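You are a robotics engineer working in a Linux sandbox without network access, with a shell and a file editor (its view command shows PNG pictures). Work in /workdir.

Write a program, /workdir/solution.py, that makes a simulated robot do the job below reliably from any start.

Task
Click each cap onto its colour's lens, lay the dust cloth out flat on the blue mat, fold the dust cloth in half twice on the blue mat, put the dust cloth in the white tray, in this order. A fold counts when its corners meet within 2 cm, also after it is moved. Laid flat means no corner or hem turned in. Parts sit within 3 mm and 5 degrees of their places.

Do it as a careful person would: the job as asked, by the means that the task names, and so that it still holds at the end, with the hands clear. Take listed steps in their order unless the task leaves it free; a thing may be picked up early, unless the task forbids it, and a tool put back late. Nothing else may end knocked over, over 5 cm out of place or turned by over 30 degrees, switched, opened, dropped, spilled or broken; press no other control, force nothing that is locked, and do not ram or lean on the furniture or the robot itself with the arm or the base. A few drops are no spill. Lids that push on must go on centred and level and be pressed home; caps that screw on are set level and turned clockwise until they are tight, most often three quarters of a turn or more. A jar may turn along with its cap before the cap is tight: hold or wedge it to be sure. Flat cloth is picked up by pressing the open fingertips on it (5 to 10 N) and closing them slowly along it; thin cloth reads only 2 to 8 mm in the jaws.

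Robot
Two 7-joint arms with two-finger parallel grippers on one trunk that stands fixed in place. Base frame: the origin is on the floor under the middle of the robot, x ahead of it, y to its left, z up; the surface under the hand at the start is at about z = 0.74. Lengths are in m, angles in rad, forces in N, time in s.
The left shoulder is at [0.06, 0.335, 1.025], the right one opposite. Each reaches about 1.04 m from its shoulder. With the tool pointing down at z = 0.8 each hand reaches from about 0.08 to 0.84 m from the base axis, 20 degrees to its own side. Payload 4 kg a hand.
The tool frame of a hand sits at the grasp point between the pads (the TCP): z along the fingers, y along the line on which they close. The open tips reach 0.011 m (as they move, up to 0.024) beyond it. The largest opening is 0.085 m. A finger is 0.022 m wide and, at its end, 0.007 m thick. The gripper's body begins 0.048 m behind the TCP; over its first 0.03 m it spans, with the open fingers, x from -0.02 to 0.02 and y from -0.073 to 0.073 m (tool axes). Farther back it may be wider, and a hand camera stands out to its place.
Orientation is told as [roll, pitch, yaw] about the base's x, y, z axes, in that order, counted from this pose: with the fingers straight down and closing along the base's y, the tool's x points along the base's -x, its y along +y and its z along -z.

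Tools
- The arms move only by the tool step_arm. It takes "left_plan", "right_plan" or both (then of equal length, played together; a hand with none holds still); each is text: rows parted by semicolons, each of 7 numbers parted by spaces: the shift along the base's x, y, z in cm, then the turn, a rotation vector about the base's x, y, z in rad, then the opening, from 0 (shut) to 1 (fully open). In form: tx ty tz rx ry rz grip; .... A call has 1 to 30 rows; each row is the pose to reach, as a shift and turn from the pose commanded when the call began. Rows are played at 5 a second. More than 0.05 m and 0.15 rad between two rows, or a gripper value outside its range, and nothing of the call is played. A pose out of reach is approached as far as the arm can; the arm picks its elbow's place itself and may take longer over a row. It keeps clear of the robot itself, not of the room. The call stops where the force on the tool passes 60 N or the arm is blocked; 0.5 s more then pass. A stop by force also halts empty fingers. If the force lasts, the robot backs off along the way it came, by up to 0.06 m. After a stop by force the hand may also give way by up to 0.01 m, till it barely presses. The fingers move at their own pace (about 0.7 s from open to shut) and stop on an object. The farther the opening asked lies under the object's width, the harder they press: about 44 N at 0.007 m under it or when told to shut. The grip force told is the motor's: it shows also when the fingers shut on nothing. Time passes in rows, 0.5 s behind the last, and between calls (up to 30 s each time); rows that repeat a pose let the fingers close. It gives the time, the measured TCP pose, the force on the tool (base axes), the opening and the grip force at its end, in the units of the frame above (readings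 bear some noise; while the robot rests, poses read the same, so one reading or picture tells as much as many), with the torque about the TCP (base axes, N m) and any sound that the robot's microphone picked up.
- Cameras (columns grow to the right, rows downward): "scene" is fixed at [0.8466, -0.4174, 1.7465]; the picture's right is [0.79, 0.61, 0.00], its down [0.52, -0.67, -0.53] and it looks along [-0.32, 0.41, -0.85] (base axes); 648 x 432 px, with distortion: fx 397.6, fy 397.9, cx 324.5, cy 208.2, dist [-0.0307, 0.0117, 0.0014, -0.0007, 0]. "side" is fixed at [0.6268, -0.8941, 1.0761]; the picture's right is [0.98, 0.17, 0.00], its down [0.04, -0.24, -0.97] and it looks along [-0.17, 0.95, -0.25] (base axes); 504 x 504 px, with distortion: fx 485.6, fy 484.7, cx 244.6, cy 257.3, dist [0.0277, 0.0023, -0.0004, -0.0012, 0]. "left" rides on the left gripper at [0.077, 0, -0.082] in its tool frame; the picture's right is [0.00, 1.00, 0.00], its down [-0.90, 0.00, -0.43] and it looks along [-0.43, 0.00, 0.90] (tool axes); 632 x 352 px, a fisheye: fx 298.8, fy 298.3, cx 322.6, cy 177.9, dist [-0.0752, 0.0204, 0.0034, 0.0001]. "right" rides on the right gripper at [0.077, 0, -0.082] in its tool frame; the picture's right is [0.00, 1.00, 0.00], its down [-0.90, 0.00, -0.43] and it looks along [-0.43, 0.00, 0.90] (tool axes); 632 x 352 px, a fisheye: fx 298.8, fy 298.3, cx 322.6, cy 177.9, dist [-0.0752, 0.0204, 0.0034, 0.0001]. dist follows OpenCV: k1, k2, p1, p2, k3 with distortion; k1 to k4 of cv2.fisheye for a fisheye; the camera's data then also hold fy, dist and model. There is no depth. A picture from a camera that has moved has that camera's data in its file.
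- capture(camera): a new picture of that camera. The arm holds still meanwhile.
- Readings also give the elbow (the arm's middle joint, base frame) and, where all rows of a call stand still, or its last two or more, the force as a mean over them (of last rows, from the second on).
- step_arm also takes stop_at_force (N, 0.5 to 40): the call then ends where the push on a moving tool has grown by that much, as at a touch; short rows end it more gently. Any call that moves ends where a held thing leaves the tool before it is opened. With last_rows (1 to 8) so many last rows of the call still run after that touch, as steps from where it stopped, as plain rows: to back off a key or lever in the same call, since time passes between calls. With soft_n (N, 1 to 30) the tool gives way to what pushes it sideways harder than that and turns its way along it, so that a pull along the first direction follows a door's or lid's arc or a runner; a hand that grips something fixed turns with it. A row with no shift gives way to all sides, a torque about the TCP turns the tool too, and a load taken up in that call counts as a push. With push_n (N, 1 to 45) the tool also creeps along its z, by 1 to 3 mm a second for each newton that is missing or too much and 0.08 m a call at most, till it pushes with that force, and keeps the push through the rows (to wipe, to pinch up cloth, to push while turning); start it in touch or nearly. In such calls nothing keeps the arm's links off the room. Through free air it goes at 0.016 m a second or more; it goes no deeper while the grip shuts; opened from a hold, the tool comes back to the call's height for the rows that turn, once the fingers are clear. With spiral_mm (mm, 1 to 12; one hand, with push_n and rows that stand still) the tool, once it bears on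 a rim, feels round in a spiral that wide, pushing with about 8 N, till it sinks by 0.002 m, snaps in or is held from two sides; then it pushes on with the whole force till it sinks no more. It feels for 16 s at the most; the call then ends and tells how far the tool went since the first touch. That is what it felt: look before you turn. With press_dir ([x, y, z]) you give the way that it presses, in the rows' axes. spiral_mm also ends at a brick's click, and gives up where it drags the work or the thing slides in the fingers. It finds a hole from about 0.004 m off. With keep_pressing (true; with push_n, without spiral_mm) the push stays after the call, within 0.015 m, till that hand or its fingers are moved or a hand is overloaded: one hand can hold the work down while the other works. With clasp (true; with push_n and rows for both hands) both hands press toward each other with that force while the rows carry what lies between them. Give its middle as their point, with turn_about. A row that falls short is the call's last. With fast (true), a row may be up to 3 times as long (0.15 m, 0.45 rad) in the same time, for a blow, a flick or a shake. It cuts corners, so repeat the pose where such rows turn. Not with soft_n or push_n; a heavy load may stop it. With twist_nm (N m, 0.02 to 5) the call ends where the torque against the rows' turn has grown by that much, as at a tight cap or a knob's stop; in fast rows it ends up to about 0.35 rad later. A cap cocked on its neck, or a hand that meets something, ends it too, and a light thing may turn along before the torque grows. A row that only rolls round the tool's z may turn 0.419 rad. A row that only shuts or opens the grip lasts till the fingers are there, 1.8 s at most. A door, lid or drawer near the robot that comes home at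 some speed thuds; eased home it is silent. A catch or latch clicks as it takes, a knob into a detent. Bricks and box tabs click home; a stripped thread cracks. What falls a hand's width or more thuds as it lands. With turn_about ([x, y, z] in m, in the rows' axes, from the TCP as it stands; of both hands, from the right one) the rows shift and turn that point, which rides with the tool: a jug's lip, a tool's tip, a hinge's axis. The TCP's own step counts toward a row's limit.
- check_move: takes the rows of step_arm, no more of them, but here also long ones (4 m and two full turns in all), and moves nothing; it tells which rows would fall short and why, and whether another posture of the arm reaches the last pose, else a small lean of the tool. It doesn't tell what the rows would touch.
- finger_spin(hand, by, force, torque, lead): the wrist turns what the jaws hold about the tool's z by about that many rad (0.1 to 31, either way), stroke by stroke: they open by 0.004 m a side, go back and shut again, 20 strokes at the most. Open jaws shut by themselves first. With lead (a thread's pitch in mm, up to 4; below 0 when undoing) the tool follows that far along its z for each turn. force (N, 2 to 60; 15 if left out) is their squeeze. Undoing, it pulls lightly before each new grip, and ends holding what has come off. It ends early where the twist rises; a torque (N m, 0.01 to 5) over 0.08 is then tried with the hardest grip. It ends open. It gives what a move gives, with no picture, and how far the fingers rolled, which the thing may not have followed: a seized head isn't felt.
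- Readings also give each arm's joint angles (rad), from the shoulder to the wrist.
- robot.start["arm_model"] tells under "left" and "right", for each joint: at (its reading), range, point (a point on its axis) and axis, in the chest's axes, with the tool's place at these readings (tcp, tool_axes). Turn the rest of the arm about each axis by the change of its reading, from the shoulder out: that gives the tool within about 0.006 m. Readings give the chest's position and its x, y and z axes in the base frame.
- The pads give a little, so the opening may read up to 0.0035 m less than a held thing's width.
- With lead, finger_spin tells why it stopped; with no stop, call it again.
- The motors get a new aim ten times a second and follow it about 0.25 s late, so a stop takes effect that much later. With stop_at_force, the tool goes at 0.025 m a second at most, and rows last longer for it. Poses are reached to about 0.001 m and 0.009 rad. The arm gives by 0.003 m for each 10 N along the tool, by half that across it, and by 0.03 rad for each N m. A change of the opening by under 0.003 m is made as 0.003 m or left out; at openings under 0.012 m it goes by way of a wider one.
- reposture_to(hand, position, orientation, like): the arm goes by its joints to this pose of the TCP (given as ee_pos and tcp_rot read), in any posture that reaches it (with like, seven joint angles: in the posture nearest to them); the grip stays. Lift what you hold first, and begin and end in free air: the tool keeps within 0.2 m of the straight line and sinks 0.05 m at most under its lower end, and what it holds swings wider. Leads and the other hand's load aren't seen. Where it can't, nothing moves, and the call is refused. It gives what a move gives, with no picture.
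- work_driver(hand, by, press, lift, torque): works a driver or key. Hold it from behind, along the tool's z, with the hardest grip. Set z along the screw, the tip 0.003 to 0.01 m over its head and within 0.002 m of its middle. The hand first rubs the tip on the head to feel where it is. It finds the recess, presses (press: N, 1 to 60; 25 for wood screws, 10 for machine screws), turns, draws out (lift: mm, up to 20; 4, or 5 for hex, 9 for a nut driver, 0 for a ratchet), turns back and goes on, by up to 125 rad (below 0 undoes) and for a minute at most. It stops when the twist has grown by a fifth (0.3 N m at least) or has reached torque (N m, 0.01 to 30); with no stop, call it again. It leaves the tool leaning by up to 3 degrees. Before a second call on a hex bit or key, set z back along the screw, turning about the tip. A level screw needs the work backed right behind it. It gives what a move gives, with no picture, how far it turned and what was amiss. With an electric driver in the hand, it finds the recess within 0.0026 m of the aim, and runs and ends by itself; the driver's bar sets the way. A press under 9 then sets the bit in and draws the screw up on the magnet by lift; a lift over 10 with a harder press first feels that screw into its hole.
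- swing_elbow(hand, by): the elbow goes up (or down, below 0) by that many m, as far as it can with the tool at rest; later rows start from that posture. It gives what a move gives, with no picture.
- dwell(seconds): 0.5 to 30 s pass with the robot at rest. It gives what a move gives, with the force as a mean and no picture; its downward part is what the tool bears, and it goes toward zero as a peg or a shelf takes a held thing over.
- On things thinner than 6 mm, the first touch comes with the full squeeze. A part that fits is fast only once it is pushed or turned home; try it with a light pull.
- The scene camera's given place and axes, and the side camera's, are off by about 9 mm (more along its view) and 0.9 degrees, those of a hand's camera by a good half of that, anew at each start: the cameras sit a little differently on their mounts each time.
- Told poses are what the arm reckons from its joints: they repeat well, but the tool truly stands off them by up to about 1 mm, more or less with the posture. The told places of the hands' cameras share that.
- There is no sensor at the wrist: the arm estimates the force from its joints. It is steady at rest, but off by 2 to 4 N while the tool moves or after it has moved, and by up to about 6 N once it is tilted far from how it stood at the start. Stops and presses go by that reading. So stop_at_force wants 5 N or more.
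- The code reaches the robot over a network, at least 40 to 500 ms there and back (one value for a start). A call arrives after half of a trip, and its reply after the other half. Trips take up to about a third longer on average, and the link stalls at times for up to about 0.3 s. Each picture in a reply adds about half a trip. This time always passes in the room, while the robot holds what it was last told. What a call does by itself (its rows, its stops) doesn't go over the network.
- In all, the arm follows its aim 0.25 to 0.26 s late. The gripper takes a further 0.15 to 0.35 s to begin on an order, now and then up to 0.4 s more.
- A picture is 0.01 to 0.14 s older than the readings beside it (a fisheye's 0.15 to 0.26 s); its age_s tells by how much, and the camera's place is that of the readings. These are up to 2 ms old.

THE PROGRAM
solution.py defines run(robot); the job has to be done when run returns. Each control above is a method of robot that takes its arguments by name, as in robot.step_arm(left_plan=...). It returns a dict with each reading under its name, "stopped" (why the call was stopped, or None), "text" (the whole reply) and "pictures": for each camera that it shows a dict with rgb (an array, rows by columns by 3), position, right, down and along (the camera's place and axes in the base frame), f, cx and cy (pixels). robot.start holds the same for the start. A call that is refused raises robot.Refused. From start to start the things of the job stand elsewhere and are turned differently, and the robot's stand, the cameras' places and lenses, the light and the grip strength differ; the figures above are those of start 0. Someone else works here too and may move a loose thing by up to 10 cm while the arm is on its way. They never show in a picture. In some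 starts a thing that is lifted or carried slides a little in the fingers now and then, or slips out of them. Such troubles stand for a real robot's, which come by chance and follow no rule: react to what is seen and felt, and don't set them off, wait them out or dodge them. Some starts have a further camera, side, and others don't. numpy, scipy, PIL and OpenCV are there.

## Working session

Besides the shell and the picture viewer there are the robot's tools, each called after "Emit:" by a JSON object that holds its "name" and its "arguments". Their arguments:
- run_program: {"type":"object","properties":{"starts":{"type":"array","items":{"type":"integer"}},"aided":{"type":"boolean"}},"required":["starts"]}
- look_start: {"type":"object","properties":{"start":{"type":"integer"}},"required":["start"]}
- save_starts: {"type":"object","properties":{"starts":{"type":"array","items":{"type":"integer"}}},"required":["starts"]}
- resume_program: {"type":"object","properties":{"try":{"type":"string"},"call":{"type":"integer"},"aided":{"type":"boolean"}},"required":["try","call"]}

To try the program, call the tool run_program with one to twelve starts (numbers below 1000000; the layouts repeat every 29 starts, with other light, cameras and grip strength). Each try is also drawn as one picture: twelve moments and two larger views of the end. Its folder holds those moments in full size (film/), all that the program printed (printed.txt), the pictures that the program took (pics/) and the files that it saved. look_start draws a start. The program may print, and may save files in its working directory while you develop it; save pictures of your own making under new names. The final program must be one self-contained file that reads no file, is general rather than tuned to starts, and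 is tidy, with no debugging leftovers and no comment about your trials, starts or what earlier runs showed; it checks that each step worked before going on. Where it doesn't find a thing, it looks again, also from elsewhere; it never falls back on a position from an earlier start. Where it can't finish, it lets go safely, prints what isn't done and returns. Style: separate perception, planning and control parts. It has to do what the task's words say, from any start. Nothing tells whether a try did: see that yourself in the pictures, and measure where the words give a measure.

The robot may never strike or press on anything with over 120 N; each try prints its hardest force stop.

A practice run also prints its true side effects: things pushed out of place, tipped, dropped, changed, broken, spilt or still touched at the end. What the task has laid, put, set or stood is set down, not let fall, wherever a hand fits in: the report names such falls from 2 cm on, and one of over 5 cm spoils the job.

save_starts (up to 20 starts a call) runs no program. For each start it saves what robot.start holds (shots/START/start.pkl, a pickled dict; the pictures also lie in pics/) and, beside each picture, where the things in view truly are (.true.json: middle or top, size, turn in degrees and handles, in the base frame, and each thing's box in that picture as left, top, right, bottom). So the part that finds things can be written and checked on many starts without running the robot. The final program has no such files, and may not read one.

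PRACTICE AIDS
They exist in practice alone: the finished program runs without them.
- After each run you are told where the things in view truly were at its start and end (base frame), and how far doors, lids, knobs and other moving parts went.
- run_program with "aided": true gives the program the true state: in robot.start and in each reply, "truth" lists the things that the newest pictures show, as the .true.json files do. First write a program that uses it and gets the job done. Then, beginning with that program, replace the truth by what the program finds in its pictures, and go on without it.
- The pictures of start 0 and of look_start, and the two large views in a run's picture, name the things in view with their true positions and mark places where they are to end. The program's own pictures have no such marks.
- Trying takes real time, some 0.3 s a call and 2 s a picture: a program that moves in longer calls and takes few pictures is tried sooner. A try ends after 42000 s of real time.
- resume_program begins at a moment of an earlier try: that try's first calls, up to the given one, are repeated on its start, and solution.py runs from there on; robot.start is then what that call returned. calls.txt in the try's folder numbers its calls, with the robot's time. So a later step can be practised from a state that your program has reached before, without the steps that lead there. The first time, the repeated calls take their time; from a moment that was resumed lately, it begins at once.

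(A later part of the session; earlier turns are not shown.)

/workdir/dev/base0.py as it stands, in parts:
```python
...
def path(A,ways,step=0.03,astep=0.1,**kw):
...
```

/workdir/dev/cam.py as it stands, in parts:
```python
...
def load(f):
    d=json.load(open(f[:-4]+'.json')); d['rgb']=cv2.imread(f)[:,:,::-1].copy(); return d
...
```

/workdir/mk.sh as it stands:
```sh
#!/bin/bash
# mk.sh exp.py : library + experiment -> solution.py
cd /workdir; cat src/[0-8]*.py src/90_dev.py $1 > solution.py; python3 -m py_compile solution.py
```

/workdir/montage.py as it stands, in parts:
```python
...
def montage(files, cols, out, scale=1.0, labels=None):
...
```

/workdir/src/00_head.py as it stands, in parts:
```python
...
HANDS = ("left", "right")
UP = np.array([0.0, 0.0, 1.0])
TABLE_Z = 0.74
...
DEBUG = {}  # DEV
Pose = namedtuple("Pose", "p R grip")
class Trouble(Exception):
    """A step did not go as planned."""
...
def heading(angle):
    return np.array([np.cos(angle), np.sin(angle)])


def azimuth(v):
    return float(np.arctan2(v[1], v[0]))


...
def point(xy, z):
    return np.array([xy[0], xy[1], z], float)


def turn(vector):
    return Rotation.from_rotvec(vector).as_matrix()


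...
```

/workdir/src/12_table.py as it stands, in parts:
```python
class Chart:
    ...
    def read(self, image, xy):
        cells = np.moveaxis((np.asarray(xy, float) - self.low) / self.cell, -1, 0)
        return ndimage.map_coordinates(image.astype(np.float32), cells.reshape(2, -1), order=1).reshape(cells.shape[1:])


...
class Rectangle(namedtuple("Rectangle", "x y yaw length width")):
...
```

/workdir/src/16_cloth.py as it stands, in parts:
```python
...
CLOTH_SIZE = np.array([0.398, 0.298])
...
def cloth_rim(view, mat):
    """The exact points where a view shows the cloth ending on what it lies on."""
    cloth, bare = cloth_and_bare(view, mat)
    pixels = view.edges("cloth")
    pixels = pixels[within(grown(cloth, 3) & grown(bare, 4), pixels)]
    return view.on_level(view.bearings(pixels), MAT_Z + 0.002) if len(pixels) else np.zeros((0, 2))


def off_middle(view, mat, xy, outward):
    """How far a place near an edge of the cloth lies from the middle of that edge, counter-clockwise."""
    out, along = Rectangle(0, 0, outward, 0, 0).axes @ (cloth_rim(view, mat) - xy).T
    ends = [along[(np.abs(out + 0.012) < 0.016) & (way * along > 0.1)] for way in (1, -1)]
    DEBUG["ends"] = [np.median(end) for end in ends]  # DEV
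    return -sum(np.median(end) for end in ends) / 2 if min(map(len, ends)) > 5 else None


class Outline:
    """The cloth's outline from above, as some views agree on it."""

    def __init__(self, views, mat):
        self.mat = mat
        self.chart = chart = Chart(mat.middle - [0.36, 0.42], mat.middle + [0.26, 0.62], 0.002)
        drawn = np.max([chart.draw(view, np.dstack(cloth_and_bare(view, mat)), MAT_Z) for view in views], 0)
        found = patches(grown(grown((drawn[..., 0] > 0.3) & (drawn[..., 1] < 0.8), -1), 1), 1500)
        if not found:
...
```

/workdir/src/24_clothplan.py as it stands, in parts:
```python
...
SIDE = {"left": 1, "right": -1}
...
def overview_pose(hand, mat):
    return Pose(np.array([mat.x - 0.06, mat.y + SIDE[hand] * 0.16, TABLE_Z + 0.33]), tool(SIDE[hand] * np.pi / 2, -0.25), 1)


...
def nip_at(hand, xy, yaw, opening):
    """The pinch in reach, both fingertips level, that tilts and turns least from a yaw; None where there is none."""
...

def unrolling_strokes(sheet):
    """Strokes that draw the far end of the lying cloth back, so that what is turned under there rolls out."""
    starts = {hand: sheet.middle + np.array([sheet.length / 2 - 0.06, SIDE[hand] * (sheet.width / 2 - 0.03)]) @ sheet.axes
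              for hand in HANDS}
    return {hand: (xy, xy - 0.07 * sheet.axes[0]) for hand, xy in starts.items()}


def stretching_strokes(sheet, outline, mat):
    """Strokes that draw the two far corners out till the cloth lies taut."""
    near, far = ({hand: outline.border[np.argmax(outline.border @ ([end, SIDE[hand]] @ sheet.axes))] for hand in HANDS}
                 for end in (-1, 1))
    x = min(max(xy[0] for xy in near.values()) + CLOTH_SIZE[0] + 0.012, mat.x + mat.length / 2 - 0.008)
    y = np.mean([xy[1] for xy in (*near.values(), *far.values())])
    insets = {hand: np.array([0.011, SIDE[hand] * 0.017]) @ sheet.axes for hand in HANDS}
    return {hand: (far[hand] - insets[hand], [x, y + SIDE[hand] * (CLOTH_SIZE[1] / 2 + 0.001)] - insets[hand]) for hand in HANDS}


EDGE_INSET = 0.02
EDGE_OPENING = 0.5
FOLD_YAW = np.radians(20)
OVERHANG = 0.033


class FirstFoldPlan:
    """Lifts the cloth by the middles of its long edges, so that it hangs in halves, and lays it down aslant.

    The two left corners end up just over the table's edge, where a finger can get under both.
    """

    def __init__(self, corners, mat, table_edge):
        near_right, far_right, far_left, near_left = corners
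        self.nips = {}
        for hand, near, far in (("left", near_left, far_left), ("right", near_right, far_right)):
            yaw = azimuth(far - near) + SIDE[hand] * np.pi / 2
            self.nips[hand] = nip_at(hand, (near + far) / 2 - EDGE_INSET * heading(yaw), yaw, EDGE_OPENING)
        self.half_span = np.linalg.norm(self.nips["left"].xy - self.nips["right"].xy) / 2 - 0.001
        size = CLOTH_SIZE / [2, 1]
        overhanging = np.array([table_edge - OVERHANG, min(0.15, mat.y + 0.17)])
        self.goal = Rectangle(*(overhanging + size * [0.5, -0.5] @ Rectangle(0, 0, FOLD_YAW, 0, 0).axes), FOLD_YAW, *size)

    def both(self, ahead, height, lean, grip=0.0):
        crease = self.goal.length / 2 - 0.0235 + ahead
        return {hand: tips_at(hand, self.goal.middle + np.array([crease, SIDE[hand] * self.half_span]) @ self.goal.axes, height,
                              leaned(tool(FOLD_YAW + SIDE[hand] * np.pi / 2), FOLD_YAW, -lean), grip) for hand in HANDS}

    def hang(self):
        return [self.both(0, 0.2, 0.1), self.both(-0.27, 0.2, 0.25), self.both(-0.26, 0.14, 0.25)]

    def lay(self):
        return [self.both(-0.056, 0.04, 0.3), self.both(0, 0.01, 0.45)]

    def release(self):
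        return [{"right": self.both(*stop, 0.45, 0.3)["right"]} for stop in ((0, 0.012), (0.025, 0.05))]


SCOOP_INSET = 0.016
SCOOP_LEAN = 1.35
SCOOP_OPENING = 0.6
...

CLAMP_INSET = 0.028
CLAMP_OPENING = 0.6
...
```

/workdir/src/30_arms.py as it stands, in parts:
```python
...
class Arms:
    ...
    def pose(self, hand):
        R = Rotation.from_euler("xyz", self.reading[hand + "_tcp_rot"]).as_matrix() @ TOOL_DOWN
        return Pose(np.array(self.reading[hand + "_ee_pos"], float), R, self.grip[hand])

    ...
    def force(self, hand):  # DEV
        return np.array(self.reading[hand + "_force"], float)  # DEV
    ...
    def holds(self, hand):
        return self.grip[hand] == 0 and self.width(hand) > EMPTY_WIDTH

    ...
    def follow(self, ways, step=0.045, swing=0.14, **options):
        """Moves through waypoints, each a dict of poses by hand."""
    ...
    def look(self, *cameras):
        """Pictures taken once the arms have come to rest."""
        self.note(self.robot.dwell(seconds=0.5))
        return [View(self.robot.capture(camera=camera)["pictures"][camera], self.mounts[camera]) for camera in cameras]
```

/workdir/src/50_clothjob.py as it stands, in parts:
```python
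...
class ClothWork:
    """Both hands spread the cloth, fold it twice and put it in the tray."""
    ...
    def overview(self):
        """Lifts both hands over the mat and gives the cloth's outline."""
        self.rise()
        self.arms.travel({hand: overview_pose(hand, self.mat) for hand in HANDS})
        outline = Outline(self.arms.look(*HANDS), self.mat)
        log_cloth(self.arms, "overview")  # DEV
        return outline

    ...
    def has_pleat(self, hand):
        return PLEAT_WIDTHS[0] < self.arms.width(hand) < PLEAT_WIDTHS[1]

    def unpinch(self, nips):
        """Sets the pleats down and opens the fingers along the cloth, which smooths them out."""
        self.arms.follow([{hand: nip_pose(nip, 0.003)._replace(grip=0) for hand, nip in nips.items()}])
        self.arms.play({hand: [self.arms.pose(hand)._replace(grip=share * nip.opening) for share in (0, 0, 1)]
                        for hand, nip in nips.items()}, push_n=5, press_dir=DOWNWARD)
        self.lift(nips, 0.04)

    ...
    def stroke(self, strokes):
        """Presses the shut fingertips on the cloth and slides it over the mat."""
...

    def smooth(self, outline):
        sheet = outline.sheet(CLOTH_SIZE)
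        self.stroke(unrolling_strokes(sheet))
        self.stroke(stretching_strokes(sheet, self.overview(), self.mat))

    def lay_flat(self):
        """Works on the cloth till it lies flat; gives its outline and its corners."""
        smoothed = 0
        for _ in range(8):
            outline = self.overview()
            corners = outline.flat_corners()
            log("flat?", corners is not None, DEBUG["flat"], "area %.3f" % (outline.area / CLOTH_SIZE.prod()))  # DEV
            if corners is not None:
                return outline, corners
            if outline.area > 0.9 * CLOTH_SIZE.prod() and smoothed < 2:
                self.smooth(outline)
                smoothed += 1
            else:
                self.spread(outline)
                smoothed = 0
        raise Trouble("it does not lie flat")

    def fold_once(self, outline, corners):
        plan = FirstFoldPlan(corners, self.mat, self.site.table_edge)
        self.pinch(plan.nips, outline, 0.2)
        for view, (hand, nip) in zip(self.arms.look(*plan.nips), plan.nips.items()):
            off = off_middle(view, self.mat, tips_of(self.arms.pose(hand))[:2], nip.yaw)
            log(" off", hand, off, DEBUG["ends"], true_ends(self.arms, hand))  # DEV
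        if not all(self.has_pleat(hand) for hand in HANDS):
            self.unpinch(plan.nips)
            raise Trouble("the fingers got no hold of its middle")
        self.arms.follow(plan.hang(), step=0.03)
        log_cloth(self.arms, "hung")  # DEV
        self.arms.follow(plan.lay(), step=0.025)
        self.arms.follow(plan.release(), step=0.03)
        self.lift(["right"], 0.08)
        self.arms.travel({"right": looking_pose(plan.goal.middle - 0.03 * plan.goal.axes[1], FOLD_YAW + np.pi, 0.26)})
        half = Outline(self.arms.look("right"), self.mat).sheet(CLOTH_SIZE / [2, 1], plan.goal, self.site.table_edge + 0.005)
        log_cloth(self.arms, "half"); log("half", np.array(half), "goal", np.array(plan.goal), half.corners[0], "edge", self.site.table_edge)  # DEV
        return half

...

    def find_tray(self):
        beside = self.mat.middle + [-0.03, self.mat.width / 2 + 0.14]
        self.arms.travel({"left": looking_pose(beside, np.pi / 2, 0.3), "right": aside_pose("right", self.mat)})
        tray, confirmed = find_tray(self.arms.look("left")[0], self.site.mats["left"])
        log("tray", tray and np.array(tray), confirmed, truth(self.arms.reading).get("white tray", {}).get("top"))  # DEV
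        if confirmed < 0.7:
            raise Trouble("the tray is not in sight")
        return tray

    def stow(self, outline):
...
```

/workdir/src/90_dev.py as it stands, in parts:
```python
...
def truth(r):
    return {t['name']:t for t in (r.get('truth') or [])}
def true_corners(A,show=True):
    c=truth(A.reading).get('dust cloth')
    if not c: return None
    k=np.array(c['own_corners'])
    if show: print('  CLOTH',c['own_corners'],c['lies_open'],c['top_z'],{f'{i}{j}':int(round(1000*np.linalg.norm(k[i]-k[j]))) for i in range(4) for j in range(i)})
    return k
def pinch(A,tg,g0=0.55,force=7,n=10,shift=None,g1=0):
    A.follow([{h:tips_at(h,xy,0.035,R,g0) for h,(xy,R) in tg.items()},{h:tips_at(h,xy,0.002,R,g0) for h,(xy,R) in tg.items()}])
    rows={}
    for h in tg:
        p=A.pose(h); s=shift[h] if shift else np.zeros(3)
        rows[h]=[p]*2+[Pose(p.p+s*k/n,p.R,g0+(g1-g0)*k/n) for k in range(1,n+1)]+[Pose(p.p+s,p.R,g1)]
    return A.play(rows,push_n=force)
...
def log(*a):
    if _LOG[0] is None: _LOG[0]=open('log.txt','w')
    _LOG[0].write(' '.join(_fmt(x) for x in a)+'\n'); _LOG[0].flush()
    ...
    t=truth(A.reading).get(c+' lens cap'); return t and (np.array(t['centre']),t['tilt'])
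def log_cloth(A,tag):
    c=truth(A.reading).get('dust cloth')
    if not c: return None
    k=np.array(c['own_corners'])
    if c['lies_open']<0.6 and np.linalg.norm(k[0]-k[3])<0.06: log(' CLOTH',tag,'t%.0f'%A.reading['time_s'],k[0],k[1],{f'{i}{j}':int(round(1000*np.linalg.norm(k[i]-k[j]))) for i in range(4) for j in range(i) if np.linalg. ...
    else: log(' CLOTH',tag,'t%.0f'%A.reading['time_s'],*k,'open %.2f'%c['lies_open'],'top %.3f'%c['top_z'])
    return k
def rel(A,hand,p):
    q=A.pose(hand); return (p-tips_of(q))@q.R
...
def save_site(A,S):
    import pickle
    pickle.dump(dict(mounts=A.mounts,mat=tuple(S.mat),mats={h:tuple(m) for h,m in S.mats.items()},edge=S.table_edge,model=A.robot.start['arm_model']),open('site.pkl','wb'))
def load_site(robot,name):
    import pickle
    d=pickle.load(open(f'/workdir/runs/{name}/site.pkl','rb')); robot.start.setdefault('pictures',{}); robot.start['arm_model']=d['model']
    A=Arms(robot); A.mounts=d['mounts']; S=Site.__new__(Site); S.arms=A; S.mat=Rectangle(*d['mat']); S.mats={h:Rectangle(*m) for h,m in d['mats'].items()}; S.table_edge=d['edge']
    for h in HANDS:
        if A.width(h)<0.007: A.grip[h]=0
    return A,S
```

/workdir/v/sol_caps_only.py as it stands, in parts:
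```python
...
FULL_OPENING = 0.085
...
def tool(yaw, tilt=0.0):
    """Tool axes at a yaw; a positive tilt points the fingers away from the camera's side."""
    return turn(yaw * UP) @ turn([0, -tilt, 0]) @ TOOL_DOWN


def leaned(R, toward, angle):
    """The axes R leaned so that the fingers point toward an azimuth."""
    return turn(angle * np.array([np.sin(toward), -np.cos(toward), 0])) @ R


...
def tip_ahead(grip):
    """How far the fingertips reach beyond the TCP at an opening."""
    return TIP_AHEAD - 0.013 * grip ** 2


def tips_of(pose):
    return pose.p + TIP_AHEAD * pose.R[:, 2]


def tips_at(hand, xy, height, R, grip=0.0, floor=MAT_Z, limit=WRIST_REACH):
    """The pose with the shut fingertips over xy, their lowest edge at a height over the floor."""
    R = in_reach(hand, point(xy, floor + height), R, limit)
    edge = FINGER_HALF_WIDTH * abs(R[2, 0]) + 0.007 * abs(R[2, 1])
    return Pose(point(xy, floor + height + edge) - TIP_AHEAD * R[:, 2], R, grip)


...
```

```bash
cd /workdir && cp -r src src_bak_050 && python3 - <<'EOF'
def sub(path, old, new):
    s=open(path).read(); assert s.count(old)==1,(path,old,s.count(old)); open(path,'w').write(s.replace(old,new))
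def cut(path, a, b, new):
    s=open(path).read(); i=s.index(a); j=s.index(b,i); open(path,'w').write(s[:i]+new+s[j:])
cut('src/16_cloth.py','def off_middle(','class Outline:','''def to_middle(rim, xy, outward):
    """The way from a place near an edge of the cloth, along that edge, to its middle; None where its ends do not show."""
    axes = Rectangle(0, 0, outward, 0, 0).axes
    out, along = axes @ (rim - xy).T
    ends = [along[(np.abs(out + 0.012) < 0.016) & (way * along > 0.08)] for way in (1, -1)]
    DEBUG["ends"] = [np.median(end) for end in ends if len(end)]  # DEV
    return axes[1] * np.mean([np.median(end) for end in ends]) if min(map(len, ends)) > 5 else None


''')
cut('src/24_clothplan.py','def unrolling_strokes(','def stretching_strokes(','''def unrolling_stroke(hand, sheet):
    """The stroke that draws a far corner of the lying cloth inward, so that what is turned under there rolls out."""
    return [sheet.middle + ([sheet.length / 2, sheet.width / 2] - np.array(inset)) * [1, SIDE[hand]] @ sheet.axes
            for inset in ((0.055, 0.045), (0.12, 0.095))]


''')
cut('src/24_clothplan.py','EDGE_INSET = 0.02','CLAMP_INSET','''EDGE_INSET = 0.02
EDGE_OPENING = 0.5
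OVERHANG = 0.029


class FirstFoldPlan:
    """Lifts the cloth by the middles of its long edges, so that it hangs in halves, and lays it down.

    The two short edges end up just over the table's edge, where a finger can get under both.
    """

    def __init__(self, corners, mat, table_edge):
        near_right, far_right, far_left, near_left = corners
        self.nips = {}
        for hand, near, far in (("left", near_left, far_left), ("right", near_right, far_right)):
            yaw = azimuth(far - near) + SIDE[hand] * np.pi / 2
            self.nips[hand] = nip_at(hand, (near + far) / 2 - EDGE_INSET * heading(yaw), yaw, EDGE_OPENING)
        self.half_span = np.linalg.norm(self.nips["left"].xy - self.nips["right"].xy) / 2 - 0.001
        length, width = CLOTH_SIZE / [2, 1]
        self.goal = Rectangle(table_edge - OVERHANG + length / 2, np.clip(0, mat.y - 0.085, mat.y + 0.085), 0, length, width)

    def both(self, ahead, height, lean, grip=0.0):
        crease = self.goal.length / 2 - 0.0235 + ahead
        return {hand: tips_at(hand, self.goal.middle + [crease, SIDE[hand] * self.half_span], height,
                              leaned(tool(SIDE[hand] * np.pi / 2), 0, -lean), grip) for hand in HANDS}

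    def hang(self):
        return [self.both(0, 0.2, 0.1), self.both(-0.2, 0.2, 0.2), self.both(-0.2, 0.14, 0.25)]

    def lay(self):
        return [self.both(-0.056, 0.04, 0.3), self.both(0, 0.01, 0.45)]

    def release(self):
        return [self.both(0, 0.012, 0.45, 0.3), self.both(0.025, 0.05, 0.45, 0.3)]


CREASE_INSET = 0.014
SCOOP_LEAN = 1.35
SCOOP_YAW = 0.25
SCOOP_OPENING = 0.6


class SecondFoldPlan:
    """Lifts the halved cloth by the middles of its crease and of its overhanging edges, and lays it down sideways."""

    def __init__(self, half, rim, mat, table_edge):
        along = half.axes[0]
        near, far = half.middle + along * (table_edge + 0.015 - half.x) / along[0], half.middle + along * (half.length / 2 - 0.03)
        shifts = to_middle(rim, near, half.yaw + np.pi), to_middle(rim, far, half.yaw)
        if any(shift is None for shift in shifts):
            raise Trouble("its sides do not show")
        self.spot = near + shifts[0] - 0.025 * along
        self.nip = nip_at("left", far + shifts[1] + (0.03 - CREASE_INSET) * along, half.yaw + np.pi, EDGE_OPENING)
        self.span = np.linalg.norm(self.nip.xy - self.spot)
        self.end = np.array([mat.x - mat.length / 2 + 0.035, np.clip(0.1, mat.y - 0.05, mat.y + 0.21)])

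    @staticmethod
    def axes(lean, roll=0.0):
        return turn(SCOOP_YAW * UP) @ leaned(tool(roll - np.pi / 2), 0, lean)

    def lower_finger_at(self, back, z, lean=SCOOP_LEAN, grip=SCOOP_OPENING):
        R = self.axes(lean)
        upward = R[:, 1] * np.sign(R[2, 1])
        tip = point(self.spot - back * heading(SCOOP_YAW), z)
        return {"right": Pose(tip + upward * grip * FULL_OPENING / 2 - tip_ahead(grip) * R[:, 2], R, grip)}

    def approach(self):
        return [self.lower_finger_at(0.02, TABLE_Z + 0.1, 0.8), self.lower_finger_at(0.04, TABLE_Z + 0.02),
                self.lower_finger_at(0.04, TABLE_Z - 0.031), self.lower_finger_at(0, TABLE_Z - 0.031)]

    def scoop(self):
        return [self.lower_finger_at(0.002, TABLE_Z - 0.005),
                *(self.lower_finger_at(0.003, TABLE_Z + 0.008, grip=grip) for grip in (0.4, 0.25, 0.1, 0, 0, 0))]

    def both(self, xy, height, roll, lean=SCOOP_LEAN, grip=0.0):
        """Both hands on the new crease; the right one rolls and the left one leans as the cloth comes to trail."""
        return {"right": tips_at("right", xy, height, self.axes(lean, roll), grip),
                "left": tips_at("left", xy + [self.span, 0], height + 0.004, leaned(tool(np.pi), np.pi / 2, -0.29 * roll), grip)}

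    def hang(self):
        return [self.both(self.spot + [0.02, 0], 0.07, 0, 1.25), self.both(self.end + [0.02, -0.14], 0.155, 0, 1.1),
                self.both(self.end + [0.01, -0.19], 0.155, 0, 1.1)]

    def lay(self):
        return [self.both(self.end + [0, -0.16], 0.125, 0.3, 1.15), self.both(self.end + [0, -0.05], 0.035, 1.1, 1.25),
                self.both(self.end, 0.005, np.pi / 2)]

    def release(self):
        right, left = self.both(self.end, 0.006, np.pi / 2, grip=0.16).values()
        left = left._replace(grip=0.3)
        return [{"right": right, "left": left}, {"right": right._replace(p=right.p - 0.04 * right.R[:, 2])},
                {"left": left._replace(p=left.p + [0, 0.025, 0.04])}]

    def retreat(self):
        """The right hand's way back up."""
        return [{"right": tips_at("right", self.end + xy, height, self.axes(lean, roll), 0.16)} for xy, height, lean, roll in (
            ([-0.04, -0.03], 0.08, 1.2, 1.1), ([0, -0.15], 0.15, 0.9, 0), ([0.03, -0.25], 0.2, 0.3, 0))]


''')
cut('src/50_clothjob.py','    def smooth(','    def lay_flat(','''    def smooth(self, outline):
        sheet = outline.sheet(CLOTH_SIZE)
        for hand in HANDS:
            self.stroke({hand: unrolling_stroke(hand, sheet)})
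            outline = self.overview()
        self.stroke(stretching_strokes(sheet, outline, self.mat))

''')
cut('src/50_clothjob.py','    def fold_once(','    def find_tray(','''    def pinch_middles(self, nips, outline, outward):
        """Pinches the middles of edges, and checks that as much cloth lies on either side of each hand."""
        self.pinch(nips, outline, 0.2)
        for view, hand in zip(self.arms.look(*nips), nips):
            off = to_middle(cloth_rim(view, self.mat), tips_of(self.arms.pose(hand))[:2], outward[hand])
            log(" off", hand, off, DEBUG["ends"])  # DEV
            if not self.has_pleat(hand) or off is not None and np.linalg.norm(off) > 0.0045:
                self.unpinch(nips)
                raise Trouble("the fingers missed the middle of an edge")

    def fold_once(self, outline, corners):
        plan = FirstFoldPlan(corners, self.mat, self.site.table_edge)
        self.pinch_middles(plan.nips, outline, {hand: nip.yaw for hand, nip in plan.nips.items()})
        self.arms.follow(plan.hang(), step=0.03)
        self.arms.follow(plan.lay(), step=0.025)
        self.arms.follow(plan.release(), step=0.03)
        outline = self.overview()
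        half = outline.sheet(CLOTH_SIZE / [2, 1], plan.goal, self.site.table_edge + 0.005)
        log("half", np.array(half), "goal", np.array(plan.goal), "edge", self.site.table_edge)  # DEV
        return outline, half

    def fold_again(self, outline, half):
        plan = SecondFoldPlan(half, outline.rim, self.mat, self.site.table_edge)
        self.arms.follow(plan.approach())
        self.arms.follow(plan.scoop(), step=0.006)
        log(" scoop", plan.spot, self.arms.width("right"), [rel(self.arms, "right", k) for k in true_corners(self.arms, 0)])  # DEV
        if not self.arms.holds("right"):
            raise Trouble("the fingers closed on nothing")
        self.pinch({"left": plan.nip}, outline, 0.12)
        log(" off", to_middle(cloth_rim(self.arms.look("left")[0], self.mat), tips_of(self.arms.pose("left"))[:2] - [0.015, 0], half.yaw), DEBUG["ends"])  # DEV
        self.arms.follow(plan.hang(), step=0.03)
        log_cloth(self.arms, "hung"); self.arms.look("scene")  # DEV
        self.arms.follow(plan.lay(), step=0.025)
        log_cloth(self.arms, "laid"); log([self.arms.width(hand) for hand in HANDS]); self.arms.look("scene")  # DEV
        self.arms.follow(plan.release(), step=0.02)
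        log_cloth(self.arms, "released")  # DEV
        self.arms.follow(plan.retreat())

''')
s=open('src/90_dev.py').read()
i=s.index('def log_cloth'); j=s.index('def rel(')
s=s[:i]+'''def log_cloth(A,tag):
    c=truth(A.reading).get('dust cloth')
    if not c: return None
    k=np.array(c['own_corners']); d={f'{i}{j}':int(round(1000*np.linalg.norm(k[i]-k[j]))) for i in range(4) for j in range(i)}
    near=' '.join('%s:%d'%(a,b) for a,b in d.items() if b<100)
    log(' CLOTH',tag,'t%.0f'%A.reading['time_s'],*(k[:2] if near.count(':')>1 else k),near,'open %.2f'%c['lies_open'],'top %.3f'%c['top_z'])
    return k
'''+s[j:]
open('src/90_dev.py','w').write(s)
EOF
cat > exp/r1.py <<'EOF'
def run(robot):
    A,S=resumed(robot); W=ClothWork(A,S)
    try:
        W.fold_again(*W.fold_once(*W.lay_flat()))
        W.stow(W.overview())
    except Trouble as t:
        log('TROUBLE',t); log(A.reading['text'][:400]); log_cloth(A,'end'); A.look('scene')
EOF
cat >> src/90_dev.py <<'EOF'
def resumed(robot):
    import glob,pickle
    yc=truth(robot.start)['blue mat']['top'][1]; key=robot.start['left_ee_pos'][:2]
    best=min(glob.glob('/workdir/runs/%s_start*/site.pkl'%FROM[0]),key=lambda f:np.abs(np.array(overview_pose('left',Rectangle(*pickle.load(open(f,'rb'))['mat'])).p[:2])-key).sum() if FROM[1] is None else not f.endswith('start%d/site.pkl'%FROM[1]))
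    log('site',best); A,S=load_site(robot,best.split('/')[-2]); save_site(A,S); return A,S
FROM=['050',None]
EOF
./mk.sh exp/r1.py; for s in 3 14 20 7 1 12; do echo $s $(grep capture runs/050_start$s/calls.txt | awk '{printf "%s@%s ",$1,$2}'); done
```

```text
3 3@5.0 4@5.3 7@9.6 8@9.8 11@14.2 12@14.4 15@19.1 16@19.3 19@25.9 20@26.1 24@31.6 32@42.4 36@47.4 43@58.9 51@69.2 55@73.3 64@97.1 65@97.3 73@111.2 74@111.5 82@126.8 83@127.0 87@132.3 88@132.4 92@141.0 93@141.2 100@157.4 111@189.2 112@189.3 116@198.8 117@199.0
14 3@4.4 4@4.7 7@9.3 8@9.6 11@14.1 12@14.4 15@18.7 16@18.9 19@25.9 20@26.1 24@31.7 31@42.0 40@70.2 41@70.5 49@83.5 50@83.8 58@96.8 59@97.1 63@102.0 64@102.3 68@111.5 69@111.8 76@127.0 87@159.8 88@160.1 91@164.5 95@172.3 103@186.7
20 3@5.0 4@5.6 7@10.9 8@11.5 11@16.9 12@17.4 15@22.4 16@22.9 19@30.3 20@30.9 24@38.0 32@49.9 36@55.2 43@66.8 52@96.5 53@97.0 61@111.8 62@112.4 70@127.8 71@128.5 75@134.1 76@134.6 80@140.6 81@141.2 88@158.0 99@192.8 100@193.4 103@198.5 107@207.2 115@223.7
7 3@4.2 4@4.3 7@8.6 8@8.7 11@12.9 12@13.0 15@16.7 16@16.8 19@23.0 20@23.3 24@28.3 31@37.6 40@64.2 41@64.3 49@77.3 50@77.4 58@90.3 59@90.5 63@96.1 64@96.2 68@101.4 69@101.5 76@115.8 87@148.6 88@148.7 91@152.6 95@159.8 103@172.9
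1 3@5.0 4@5.6 7@10.8 8@11.3 11@16.4 12@17.0 15@21.8 16@22.4 19@29.9 20@30.4 24@37.4 32@48.7 36@53.8 43@69.9 52@101.5 53@102.0 61@118.3 62@118.9 70@136.0 71@136.5 75@142.9 76@143.5 80@150.6 81@151.2 88@167.9 99@203.1 100@203.7 103@208.2 107@215.5 115@232.1
12 3@4.6 4@4.9 7@9.6 8@9.9 11@14.5 12@14.8 15@19.0 16@19.3 19@26.1 20@26.4 24@32.0 32@42.2 36@46.5 43@56.9 51@67.3 55@71.6 64@102.5 65@102.8 69@109.0 70@109.3 74@118.1 75@118.4 82@135.1 93@170.9 94@171.2 98@181.1 99@181.4
```

```bash
cd /workdir && python3 - <<'EOF'
s=open('src/90_dev.py').read()
s=s[:s.index('def resumed')]+'''def resumed(robot):
    import glob,pickle,os
    t=robot.start['time_s']; p=np.array(robot.start['left_ee_pos'])
    found=[f for f in sorted(glob.glob('/workdir/runs/*_start*/site.pkl'))[-40:] if os.path.exists(f[:-8]+'calls.txt') and any(l.split()[3]=='dwell' and abs(float(l.split()[1])-t)<0.06 for l in open(f[:-8]+'calls.txt') if len(l.split())>3)
           and abs(pickle.load(open(f,'rb'))['mat'][1]+0.16-p[1])<0.01]
    log('site',t,[f.split('/')[-2] for f in found]); A,S=load_site(robot,found[0].split('/')[-2]); save_site(A,S); return A,S
'''
open('src/90_dev.py','w').write(s)
EOF
./mk.sh exp/r1.py; sed -n 79,83p runs/050_start3/calls.txt; sed -n 56,58p runs/050_start14/calls.txt
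```

```text
79 122.6 s step_arm
80 125.6 s step_arm
81 126.7 s dwell
82 126.8 s capture
83 127.0 s capture
56 95.5 s step_arm
57 96.6 s dwell
58 96.8 s capture
```

Emit:
{"name": "resume_program", "arguments": {"try": "050_start3", "call": 81, "aided": true}}

```text
start 3: the program ran to its end; ended at 183 s after 35 calls; force stops 0; side effects: lc cloth is still touched; picture: runs/051_start3/film.png
truly, at the start (base frame, m): purple lens cap middle [0.68, -0.404, 0.746], turned -147.0 degrees; red lens cap middle [0.59, -0.352, 0.746], turned 109.0 degrees; yellow lens cap middle [0.658, -0.336, 0.746], turned -20.0 degrees; green lens cap middle [0.749, -0.363, 0.746], turned -108.0 degrees; blue lens cap middle [0.487, -0.395, 0.746], turned -19.0 degrees; dust cloth middle [0.631, 0.083, 0.751], its own corners [[0.51, -0.122, 0.743], [0.657, -0.049, 0.743], [0.758, 0.28, 0.761], [0.627, 0.211, 0.743]], 38% lying open; blue mat top [0.675, 0.04, 0.742], turned -90.0 degrees; white tray top [0.673, 0.436, 0.744], turned -91.0 degrees; chamber cover middle [0.58, -0.52, 0.757], turned -90.0 degrees; scrap tray middle [0.72, -0.52, 0.751], turned -90.0 degrees
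truly, at the end (base frame, m): purple lens cap middle [0.68, -0.404, 0.746], turned -147.0 degrees; red lens cap middle [0.59, -0.352, 0.746], turned 109.0 degrees; yellow lens cap middle [0.658, -0.336, 0.746], turned -20.0 degrees; green lens cap middle [0.749, -0.363, 0.746], turned -108.0 degrees; blue lens cap middle [0.487, -0.395, 0.746], turned -19.0 degrees; dust cloth middle [0.565, -0.082, 0.848], its own corners [[0.465, -0.08, 0.786], [0.475, -0.043, 0.777], [0.474, -0.034, 0.785], [0.464, -0.104, 0.802]], 13% lying open; blue mat top [0.675, 0.04, 0.742], turned -90.0 degrees; white tray top [0.673, 0.436, 0.744], turned -91.0 degrees
```

```bash
cd /workdir && cut -c1-420 runs/051_start3/log.txt
```

```text
site 126.7000 (050_start3)
 CLOTH overview t129 [895 -150 743] [893 148 743] [495 148 743] [500 -149 744]  open 1.00 top 0.748
flat? True (0.25 0.17 0.26 0.35 [396 291] -0.0085) area 1.010
 pinch 0.000 (1.58 0.00 -1.57 0.00) ((l c2 w2.7 [-20 177 19.4]) (r c3 w2.4 [-22 -172 19.4]))
 off left [-1.2 -0.0] (0.1776 -0.1751)
 off right [1.8 -0.0] (0.1769 -0.1733)
 CLOTH overview t156 [403 -152 725] [415 144 713] 21:5 30:6 open 0.50 top 0.760
half [490 3.2 30 197 298] goal [503 0.0 0.0 199 298] edge 0.4326
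 scoop [423 -0.0] 0.0024 ([-140 -30 -50] [142 -22 26] [146 -19.3 23] [-135 -28 -47])
 pinch 0.000 (3.17 0.00) ((l c2 w2.4 [-155 -144 27]))
 off [0.0 -1.5] (0.1308 -0.1339)
  STEP t=182.0  (right hand out of reach, approached as far as the arm can: row 9 (row 9: joint 4 at its end (1 is at the shoulder); short by 0.023 m and 0.0 rad)) r [0.4752, -0.0719, 0.9147] F[2.9, 2.3, -0.8] w0.0024 | l [0.6413, -0.0883, 0.9259] F[0.7, 0.2, -1.3] w0.0024
TROUBLE an arm could not go on
time_s: 182.0
left_ee_pos: [0.6413, -0.0883, 0.9259]
left_tcp_rot: [0.066, 0.089, -3.138]
left_force: [0.7, 0.2, -1.3]
left_ft_torque: [-0.03, -0.01, -0.08]
left_width: 0.0024
left_grip_force: 43.4
left_joint angles: [0.726, 1.07, 0.471, 0.508, -0.426, 1.499, -0.504]
left_elbow: [0.3412, 0.0891, 1.224]
right_ee_pos: [0.4752, -0.0719, 0.9147]
right_tcp_rot: [1.101, -0.004, -1.323]
right_force: [2.9
 CLOTH end t182 [464 -85 786] [474 -48 776] 10:40 20:47 21:13 30:27 31:65 32:71 open 0.12 top 0.918
```

View /workdir/runs/051_start3/film.png

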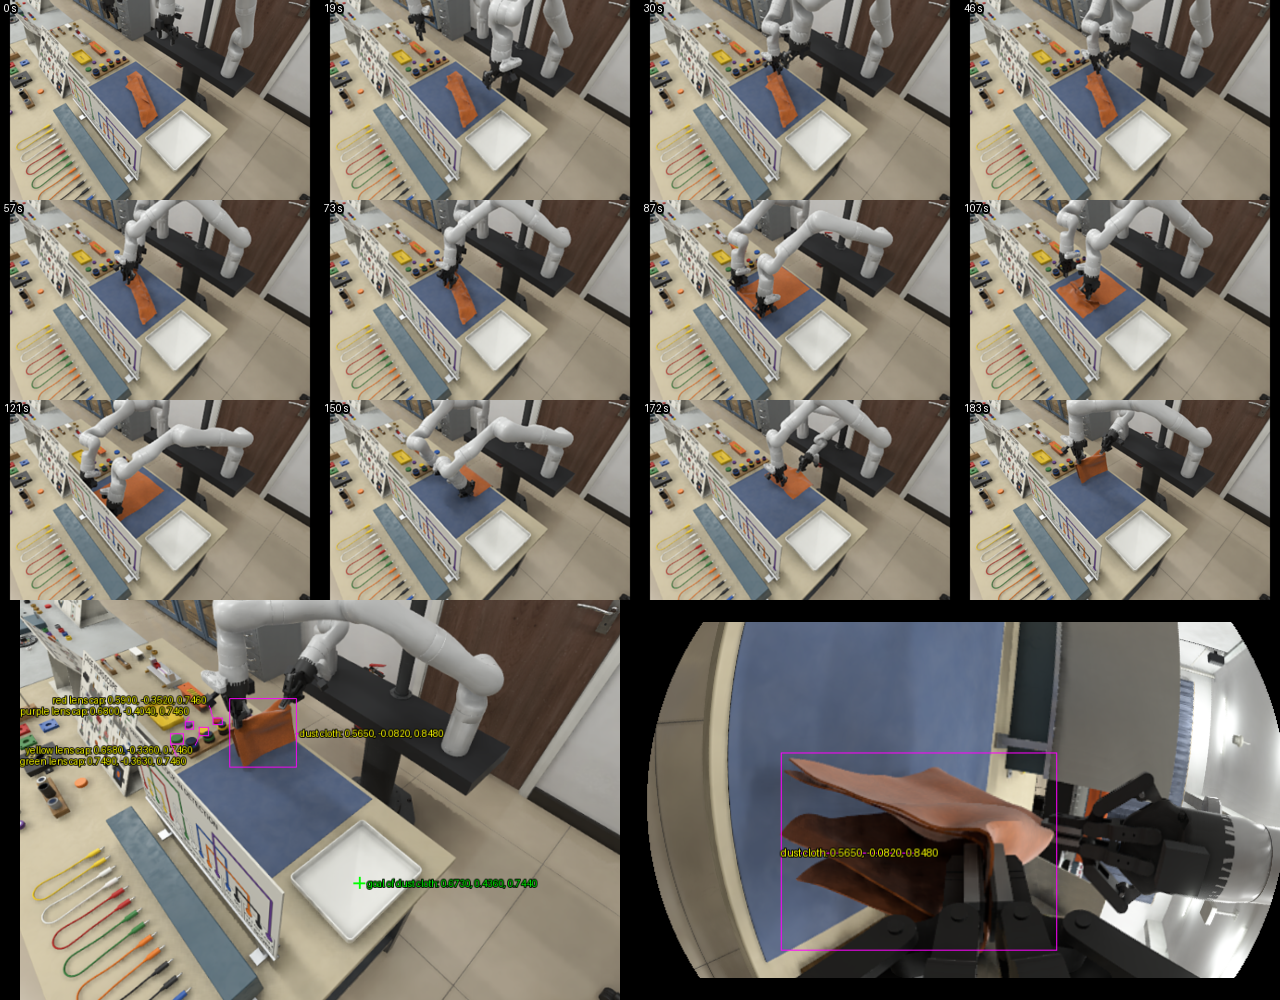

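```bash
cd /workdir && sed -i 's/^SCOOP_YAW = 0.25/SCOOP_YAW = 0.0/; s/np.clip(0.1, mat.y - 0.05, mat.y + 0.21)/np.clip(0.12, mat.y - 0.05, mat.y + 0.22)/' src/24_clothplan.py && ./mk.sh exp/r1.py
```

```text
(no output)
```

Emit:
{"name": "resume_program", "arguments": {"try": "050_start3", "call": 81, "aided": true}}

```text
start 3: the program ran to its end; ended at 220 s after 60 calls; force stops 0; side effects: none; picture: runs/052_start3/film.png
truly, at the start (base frame, m): purple lens cap middle [0.68, -0.404, 0.746], turned -147.0 degrees; red lens cap middle [0.59, -0.352, 0.746], turned 109.0 degrees; yellow lens cap middle [0.658, -0.336, 0.746], turned -20.0 degrees; green lens cap middle [0.749, -0.363, 0.746], turned -108.0 degrees; blue lens cap middle [0.487, -0.395, 0.746], turned -19.0 degrees; dust cloth middle [0.631, 0.083, 0.751], its own corners [[0.51, -0.122, 0.743], [0.657, -0.049, 0.743], [0.758, 0.28, 0.761], [0.627, 0.211, 0.743]], 38% lying open; blue mat top [0.675, 0.04, 0.742], turned -90.0 degrees; white tray top [0.673, 0.436, 0.744], turned -91.0 degrees; chamber cover middle [0.58, -0.52, 0.757], turned -90.0 degrees; scrap tray middle [0.72, -0.52, 0.751], turned -90.0 degrees
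truly, at the end (base frame, m): purple lens cap middle [0.68, -0.404, 0.746], turned -147.0 degrees; red lens cap middle [0.59, -0.352, 0.746], turned 109.0 degrees; yellow lens cap middle [0.658, -0.336, 0.746], turned -20.0 degrees; green lens cap middle [0.749, -0.363, 0.746], turned -108.0 degrees; blue lens cap middle [0.487, -0.395, 0.746], turned -19.0 degrees; dust cloth middle [0.669, 0.426, 0.75], its own corners [[0.564, 0.36, 0.751], [0.572, 0.359, 0.745], [0.568, 0.375, 0.745], [0.569, 0.375, 0.752]], 27% lying open; blue mat top [0.675, 0.04, 0.742], turned -90.0 degrees; white tray top [0.673, 0.436, 0.744], turned -91.0 degrees; white tray middle [0.673, 0.436, 0.755], turned -91.0 degrees; chamber cover middle [0.58, -0.52, 0.757], turned -90.0 degrees; scrap tray middle [0.72, -0.52, 0.751], turned -90.0 degrees
```

```bash
cd /workdir && cut -c1-320 runs/052_start3/log.txt | head -24
```

```text
site 126.7000 (050_start3 051_start3)
 CLOTH overview t129 [895 -150 743] [893 148 743] [495 148 743] [500 -149 744]  open 1.00 top 0.748
flat? True (0.25 0.19 0.27 0.18 [396 290] -0.0090) area 1.012
 pinch 0.001 (1.57 0.00 -1.58 0.00) ((l c1 w2.7 [-16.5 -177 18.3]) (r c3 w2.4 [-23 -171 19.2]))
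 off left [-0.9 0.0] (0.1775 -0.1757)
 off right [1.4 -0.0] (0.1761 -0.1733)
 CLOTH overview t156 [404 -155 734] [413 140 714] 21:5 30:5 open 0.51 top 0.760
half [492 1.4 45 198 298] goal [503 0.0 0.0 199 298] edge 0.4326
 scoop [423 -3.0] 0.0024 ([-151 -13.1 -13.0] [141 -30 -7.5] [146 -28 -11.1] [-146 -11.5 -10.3])
 pinch 0.000 (3.19 0.00) ((l c1 w2.4 [-159 -142 33]))
 off [0.2 -3.5] (0.1299 -0.1369)
 CLOTH hung t179 [464 -118 787] [465 -49 778] 10:70 20:83 21:18 30:13 31:79 32:92 open 0.16 top 0.915
 CLOTH laid t183 [456 4.0 750] [474 -12.0 744] 10:25 20:19 21:6 30:20 31:40 32:34 open 0.24 top 0.798
(0.0024 0.0024)
 CLOTH released t186 [453 4.0 752] [470 -12.0 744] 10:25 20:19 21:6 30:18 31:37 32:31 open 0.25 top 0.785
 CLOTH overview t197 [453 4.0 752] [470 -12.0 744] 10:25 20:19 21:6 30:18 31:37 32:31 open 0.25 top 0.785
folded [556 60 -69 196 143] area 0.993 out 0.0155
tray [673 437 -13.9 265 215] 1.0000 None
 pinch 0.000 (3.07 0.00) ((l c3 w2.4 [-101 99 14.2]))
 CLOTH carried t215 [562 348 751] [570 346 745] 10:10 20:15 21:14 30:14 31:16 32:7 open 0.21 top 0.827
 CLOTH stowed t220 [564 360 751] [572 359 745] 10:10 20:17 21:16 30:16 31:18 32:7 open 0.27 top 0.776
in tray -0.0175 [671 428 -55 192 154]
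```

```bash
cd /workdir && ls runs/052_start3/pics | grep png | tr '\n' ' '; python3 - <<'EOF'
import cv2,glob,sys
sys.path.insert(0,'/workdir'); from montage import montage
d='/workdir/runs/052_start3/pics/'
f=sorted(glob.glob(d+'*scene.png'))[-2:]; ims=[cv2.resize(cv2.imread(x)[60:260,220:480],None,fx=2.1,fy=2.1,interpolation=cv2.INTER_CUBIC) for x in f]
r=sorted(glob.glob(d+'*right.png')); l=sorted(glob.glob(d+'*left.png'))
ims+=[cv2.resize(cv2.imread(x)[20:300,130:494],(546,420),interpolation=cv2.INTER_CUBIC) for x in (r[-1],l[-1])]
montage(ims,2,'/workdir/v/m1.png',1,['hung','laid','folded','tray'])
EOF
```

```text
106_left.png 107_right.png 112_left.png 113_right.png 118_left.png 119_right.png 127_left.png 128_right.png 136_left.png 140_left.png 143_scene.png 146_scene.png 153_left.png 154_right.png 157_left.png 162_left.png 171_left.png 
```

View /workdir/v/m1.png

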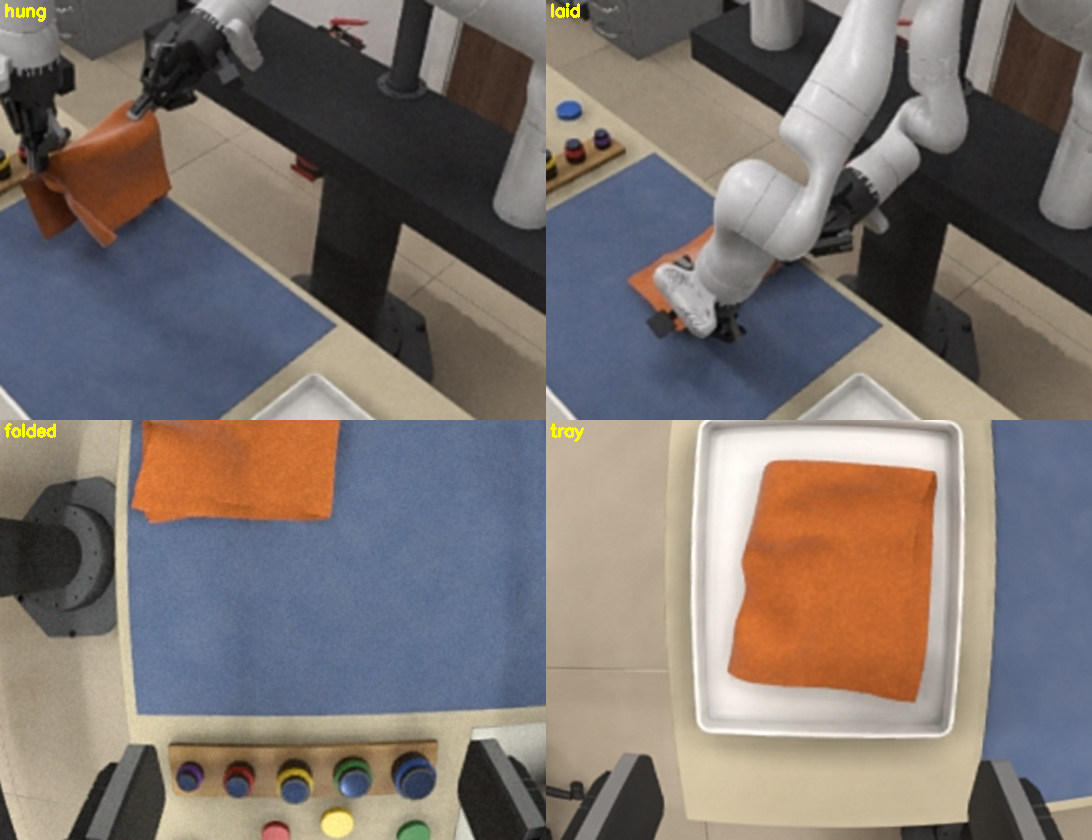

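```bash
cd /workdir && grep -n "dwell" runs/052_start3/calls.txt | tail -9 | tr '\n' ';'; cat > exp/r2.py <<'EOF'
def run(robot):
    A,S=resumed(robot); W=ClothWork(A,S)
    try:
        O=W.overview(); half=O.sheet(CLOTH_SIZE/[2,1],Rectangle(0.5,0,0,0.2,0.3),S.table_edge+0.005)
        P=SecondFoldPlan(half,O.rim,S.mat,S.table_edge); P.spot=P.spot-[0,0.014]
        A.follow(P.approach()); A.follow(P.scoop(),step=0.006)
        log(" scoop", [rel(A,"right",k) for k in true_corners(A,0)])
        W.pinch({"left":P.nip},O,0.12)
        def both(xy,h,roll,lean,ll,dy=-0.008,ds=0):
            return {"right":tips_at("right",xy+[0,dy],h,P.axes(lean,roll)),"left":tips_at("left",xy+[P.span+ds,0],h+0.004,leaned(tool(np.pi),np.pi/2,-ll))}
        A.follow([both(P.spot+[0.02,0.014],0.07,0,1.25,0,-0.014)],step=0.03)
        for roll,lean,h,ds in [(0,1.0,0.005,0),(0.5,1.05,0.005,0),(1.0,1.15,0.005,0),(0,1.0,0.012,0),(0,1.0,0.005,0.006),(0.5,1.05,0.005,0.006),(0.5,1.05,0.005,-0.008),(0,1.0,0.005,0),(0.5,1.05,0.005,0)]:
            e=P.end
            A.follow([both(e+[0.01,-0.07],0.13,0,1.1,0,-0.014,ds),both(e+[0.01,-0.19],0.165,0,1.1,0,-0.014,ds)],step=0.03)
            A.follow([both(e+[0,-0.16],0.125,0.2*roll,1.1,0.1,-0.012,ds),both(e+[0,-0.05],0.035,0.7*roll,lean,0.32,-0.008,ds),both(e,h,roll,lean,0.45,-0.008,ds)],step=0.025)
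            k=true_corners(A,0); t=tips_of(A.pose('right'))
            log('T',roll,h,ds,*[(c-t)[:2] for c in k[[3,0,1,2]]],'top %.3f'%truth(A.reading)['dust cloth']['top_z'],'F',A.force('right')/1000,A.width('right'))
    except Trouble as t:
        log('TROUBLE',t); log(A.reading['text'][:300]); log_cloth(A,'end'); A.look('scene')
EOF
./mk.sh exp/r2.py
```

```text
101:101 155.6 s dwell;108:108 171.2 s dwell;112:112 176.0 s dwell;115:115 179.8 s dwell;118:118 184.3 s dwell;124:124 196.6 s dwell;128:128 201.0 s dwell;132:132 207.2 s dwell;140:140 220.1 s dwell;
```

Emit:
{"name": "resume_program", "arguments": {"try": "052_start3", "call": 101, "aided": true}}

```text
start 3: the program ran to its end; ended at 239 s after 31 calls; force stops 0; side effects: lc cloth is still touched; picture: runs/053_start3/film.png
truly, at the start (base frame, m): purple lens cap middle [0.68, -0.404, 0.746], turned -147.0 degrees; red lens cap middle [0.59, -0.352, 0.746], turned 109.0 degrees; yellow lens cap middle [0.658, -0.336, 0.746], turned -20.0 degrees; green lens cap middle [0.749, -0.363, 0.746], turned -108.0 degrees; blue lens cap middle [0.487, -0.395, 0.746], turned -19.0 degrees; dust cloth middle [0.631, 0.083, 0.751], its own corners [[0.51, -0.122, 0.743], [0.657, -0.049, 0.743], [0.758, 0.28, 0.761], [0.627, 0.211, 0.743]], 38% lying open; blue mat top [0.675, 0.04, 0.742], turned -90.0 degrees; white tray top [0.673, 0.436, 0.744], turned -91.0 degrees; chamber cover middle [0.58, -0.52, 0.757], turned -90.0 degrees; scrap tray middle [0.72, -0.52, 0.751], turned -90.0 degrees
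truly, at the end (base frame, m): purple lens cap middle [0.68, -0.404, 0.746], turned -147.0 degrees; red lens cap middle [0.59, -0.352, 0.746], turned 109.0 degrees; yellow lens cap middle [0.658, -0.336, 0.746], turned -20.0 degrees; green lens cap middle [0.749, -0.363, 0.746], turned -108.0 degrees; blue lens cap middle [0.487, -0.395, 0.746], turned -19.0 degrees; dust cloth middle [0.553, 0.07, 0.75], its own corners [[0.438, 0.017, 0.75], [0.474, 0.036, 0.743], [0.471, 0.05, 0.743], [0.446, 0.026, 0.753]], 24% lying open; blue mat top [0.675, 0.04, 0.742], turned -90.0 degrees; white tray top [0.673, 0.436, 0.744], turned -91.0 degrees; white tray middle [0.673, 0.436, 0.755], turned -91.0 degrees
```

```bash
cd /workdir && cut -c1-260 runs/053_start3/log.txt | head -24
```

```text
site 155.6000 (052_start3)
 CLOTH overview t158 [404 -155 734] [413 140 714] 21:5 30:5 open 0.51 top 0.760
 scoop ([-137 -13.0 -12.9] [155 -32 -4.5] [159 -30 -8.1] [-132 -11.6 -11.2])
 pinch 0.000 (3.19 0.00) ((l c2 w2.4 [-155 -144 23]))
T 0 0.0050 0 [-12.8 -128] [-19.8 -136] [6.2 -102] [-5.8 -80] top 0.773 F [2.7 1.5 1.0] 0.0024
T 0.5000 0.0050 0 [-27 -105] [-33 -121] [5.0 -110] [-2.0 -95] top 0.785 F [2.6 2.0 0.4] 0.0024
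T 1.0000 0.0050 0 [-34 -91] [-41 -108] [-12.8 -121] [-10.8 -107] top 0.801 F [2.4 1.3 4.6] 0.0024
T 0 0.0120 0 [-17.1 -119] [-25 -128] [-18.1 -103] [-18.1 -88] top 0.775 F [1.1 1.5 0.0] 0.0024
T 0 0.0050 0.0060 [-31 -96] [-42 -105] [-11.9 -71] [-18.9 -70] top 0.773 F [4.0 0.2 -0.1] 0.0024
T 0.5000 0.0050 0.0060 [-31 -99] [-40 -107] [9.8 -95] [-12.2 -86] top 0.787 F [3.8 1.6 2.2] 0.0024
T 0.5000 0.0050 -0.0080 [-39 -91] [-49 -103] [-1.2 -96] [-19.2 -91] top 0.790 F [1.1 1.1 0.8] 0.0024
T 0 0.0050 0 [-35 -91] [-45 -96] [0.3 -90] [-17.7 -87] top 0.772 F [1.4 0.8 1.7] 0.0024
T 0.5000 0.0050 0 [-36 -86] [-44 -95] [-7.7 -76] [-10.7 -62] top 0.786 F [2.2 0.8 1.5] 0.0024
```

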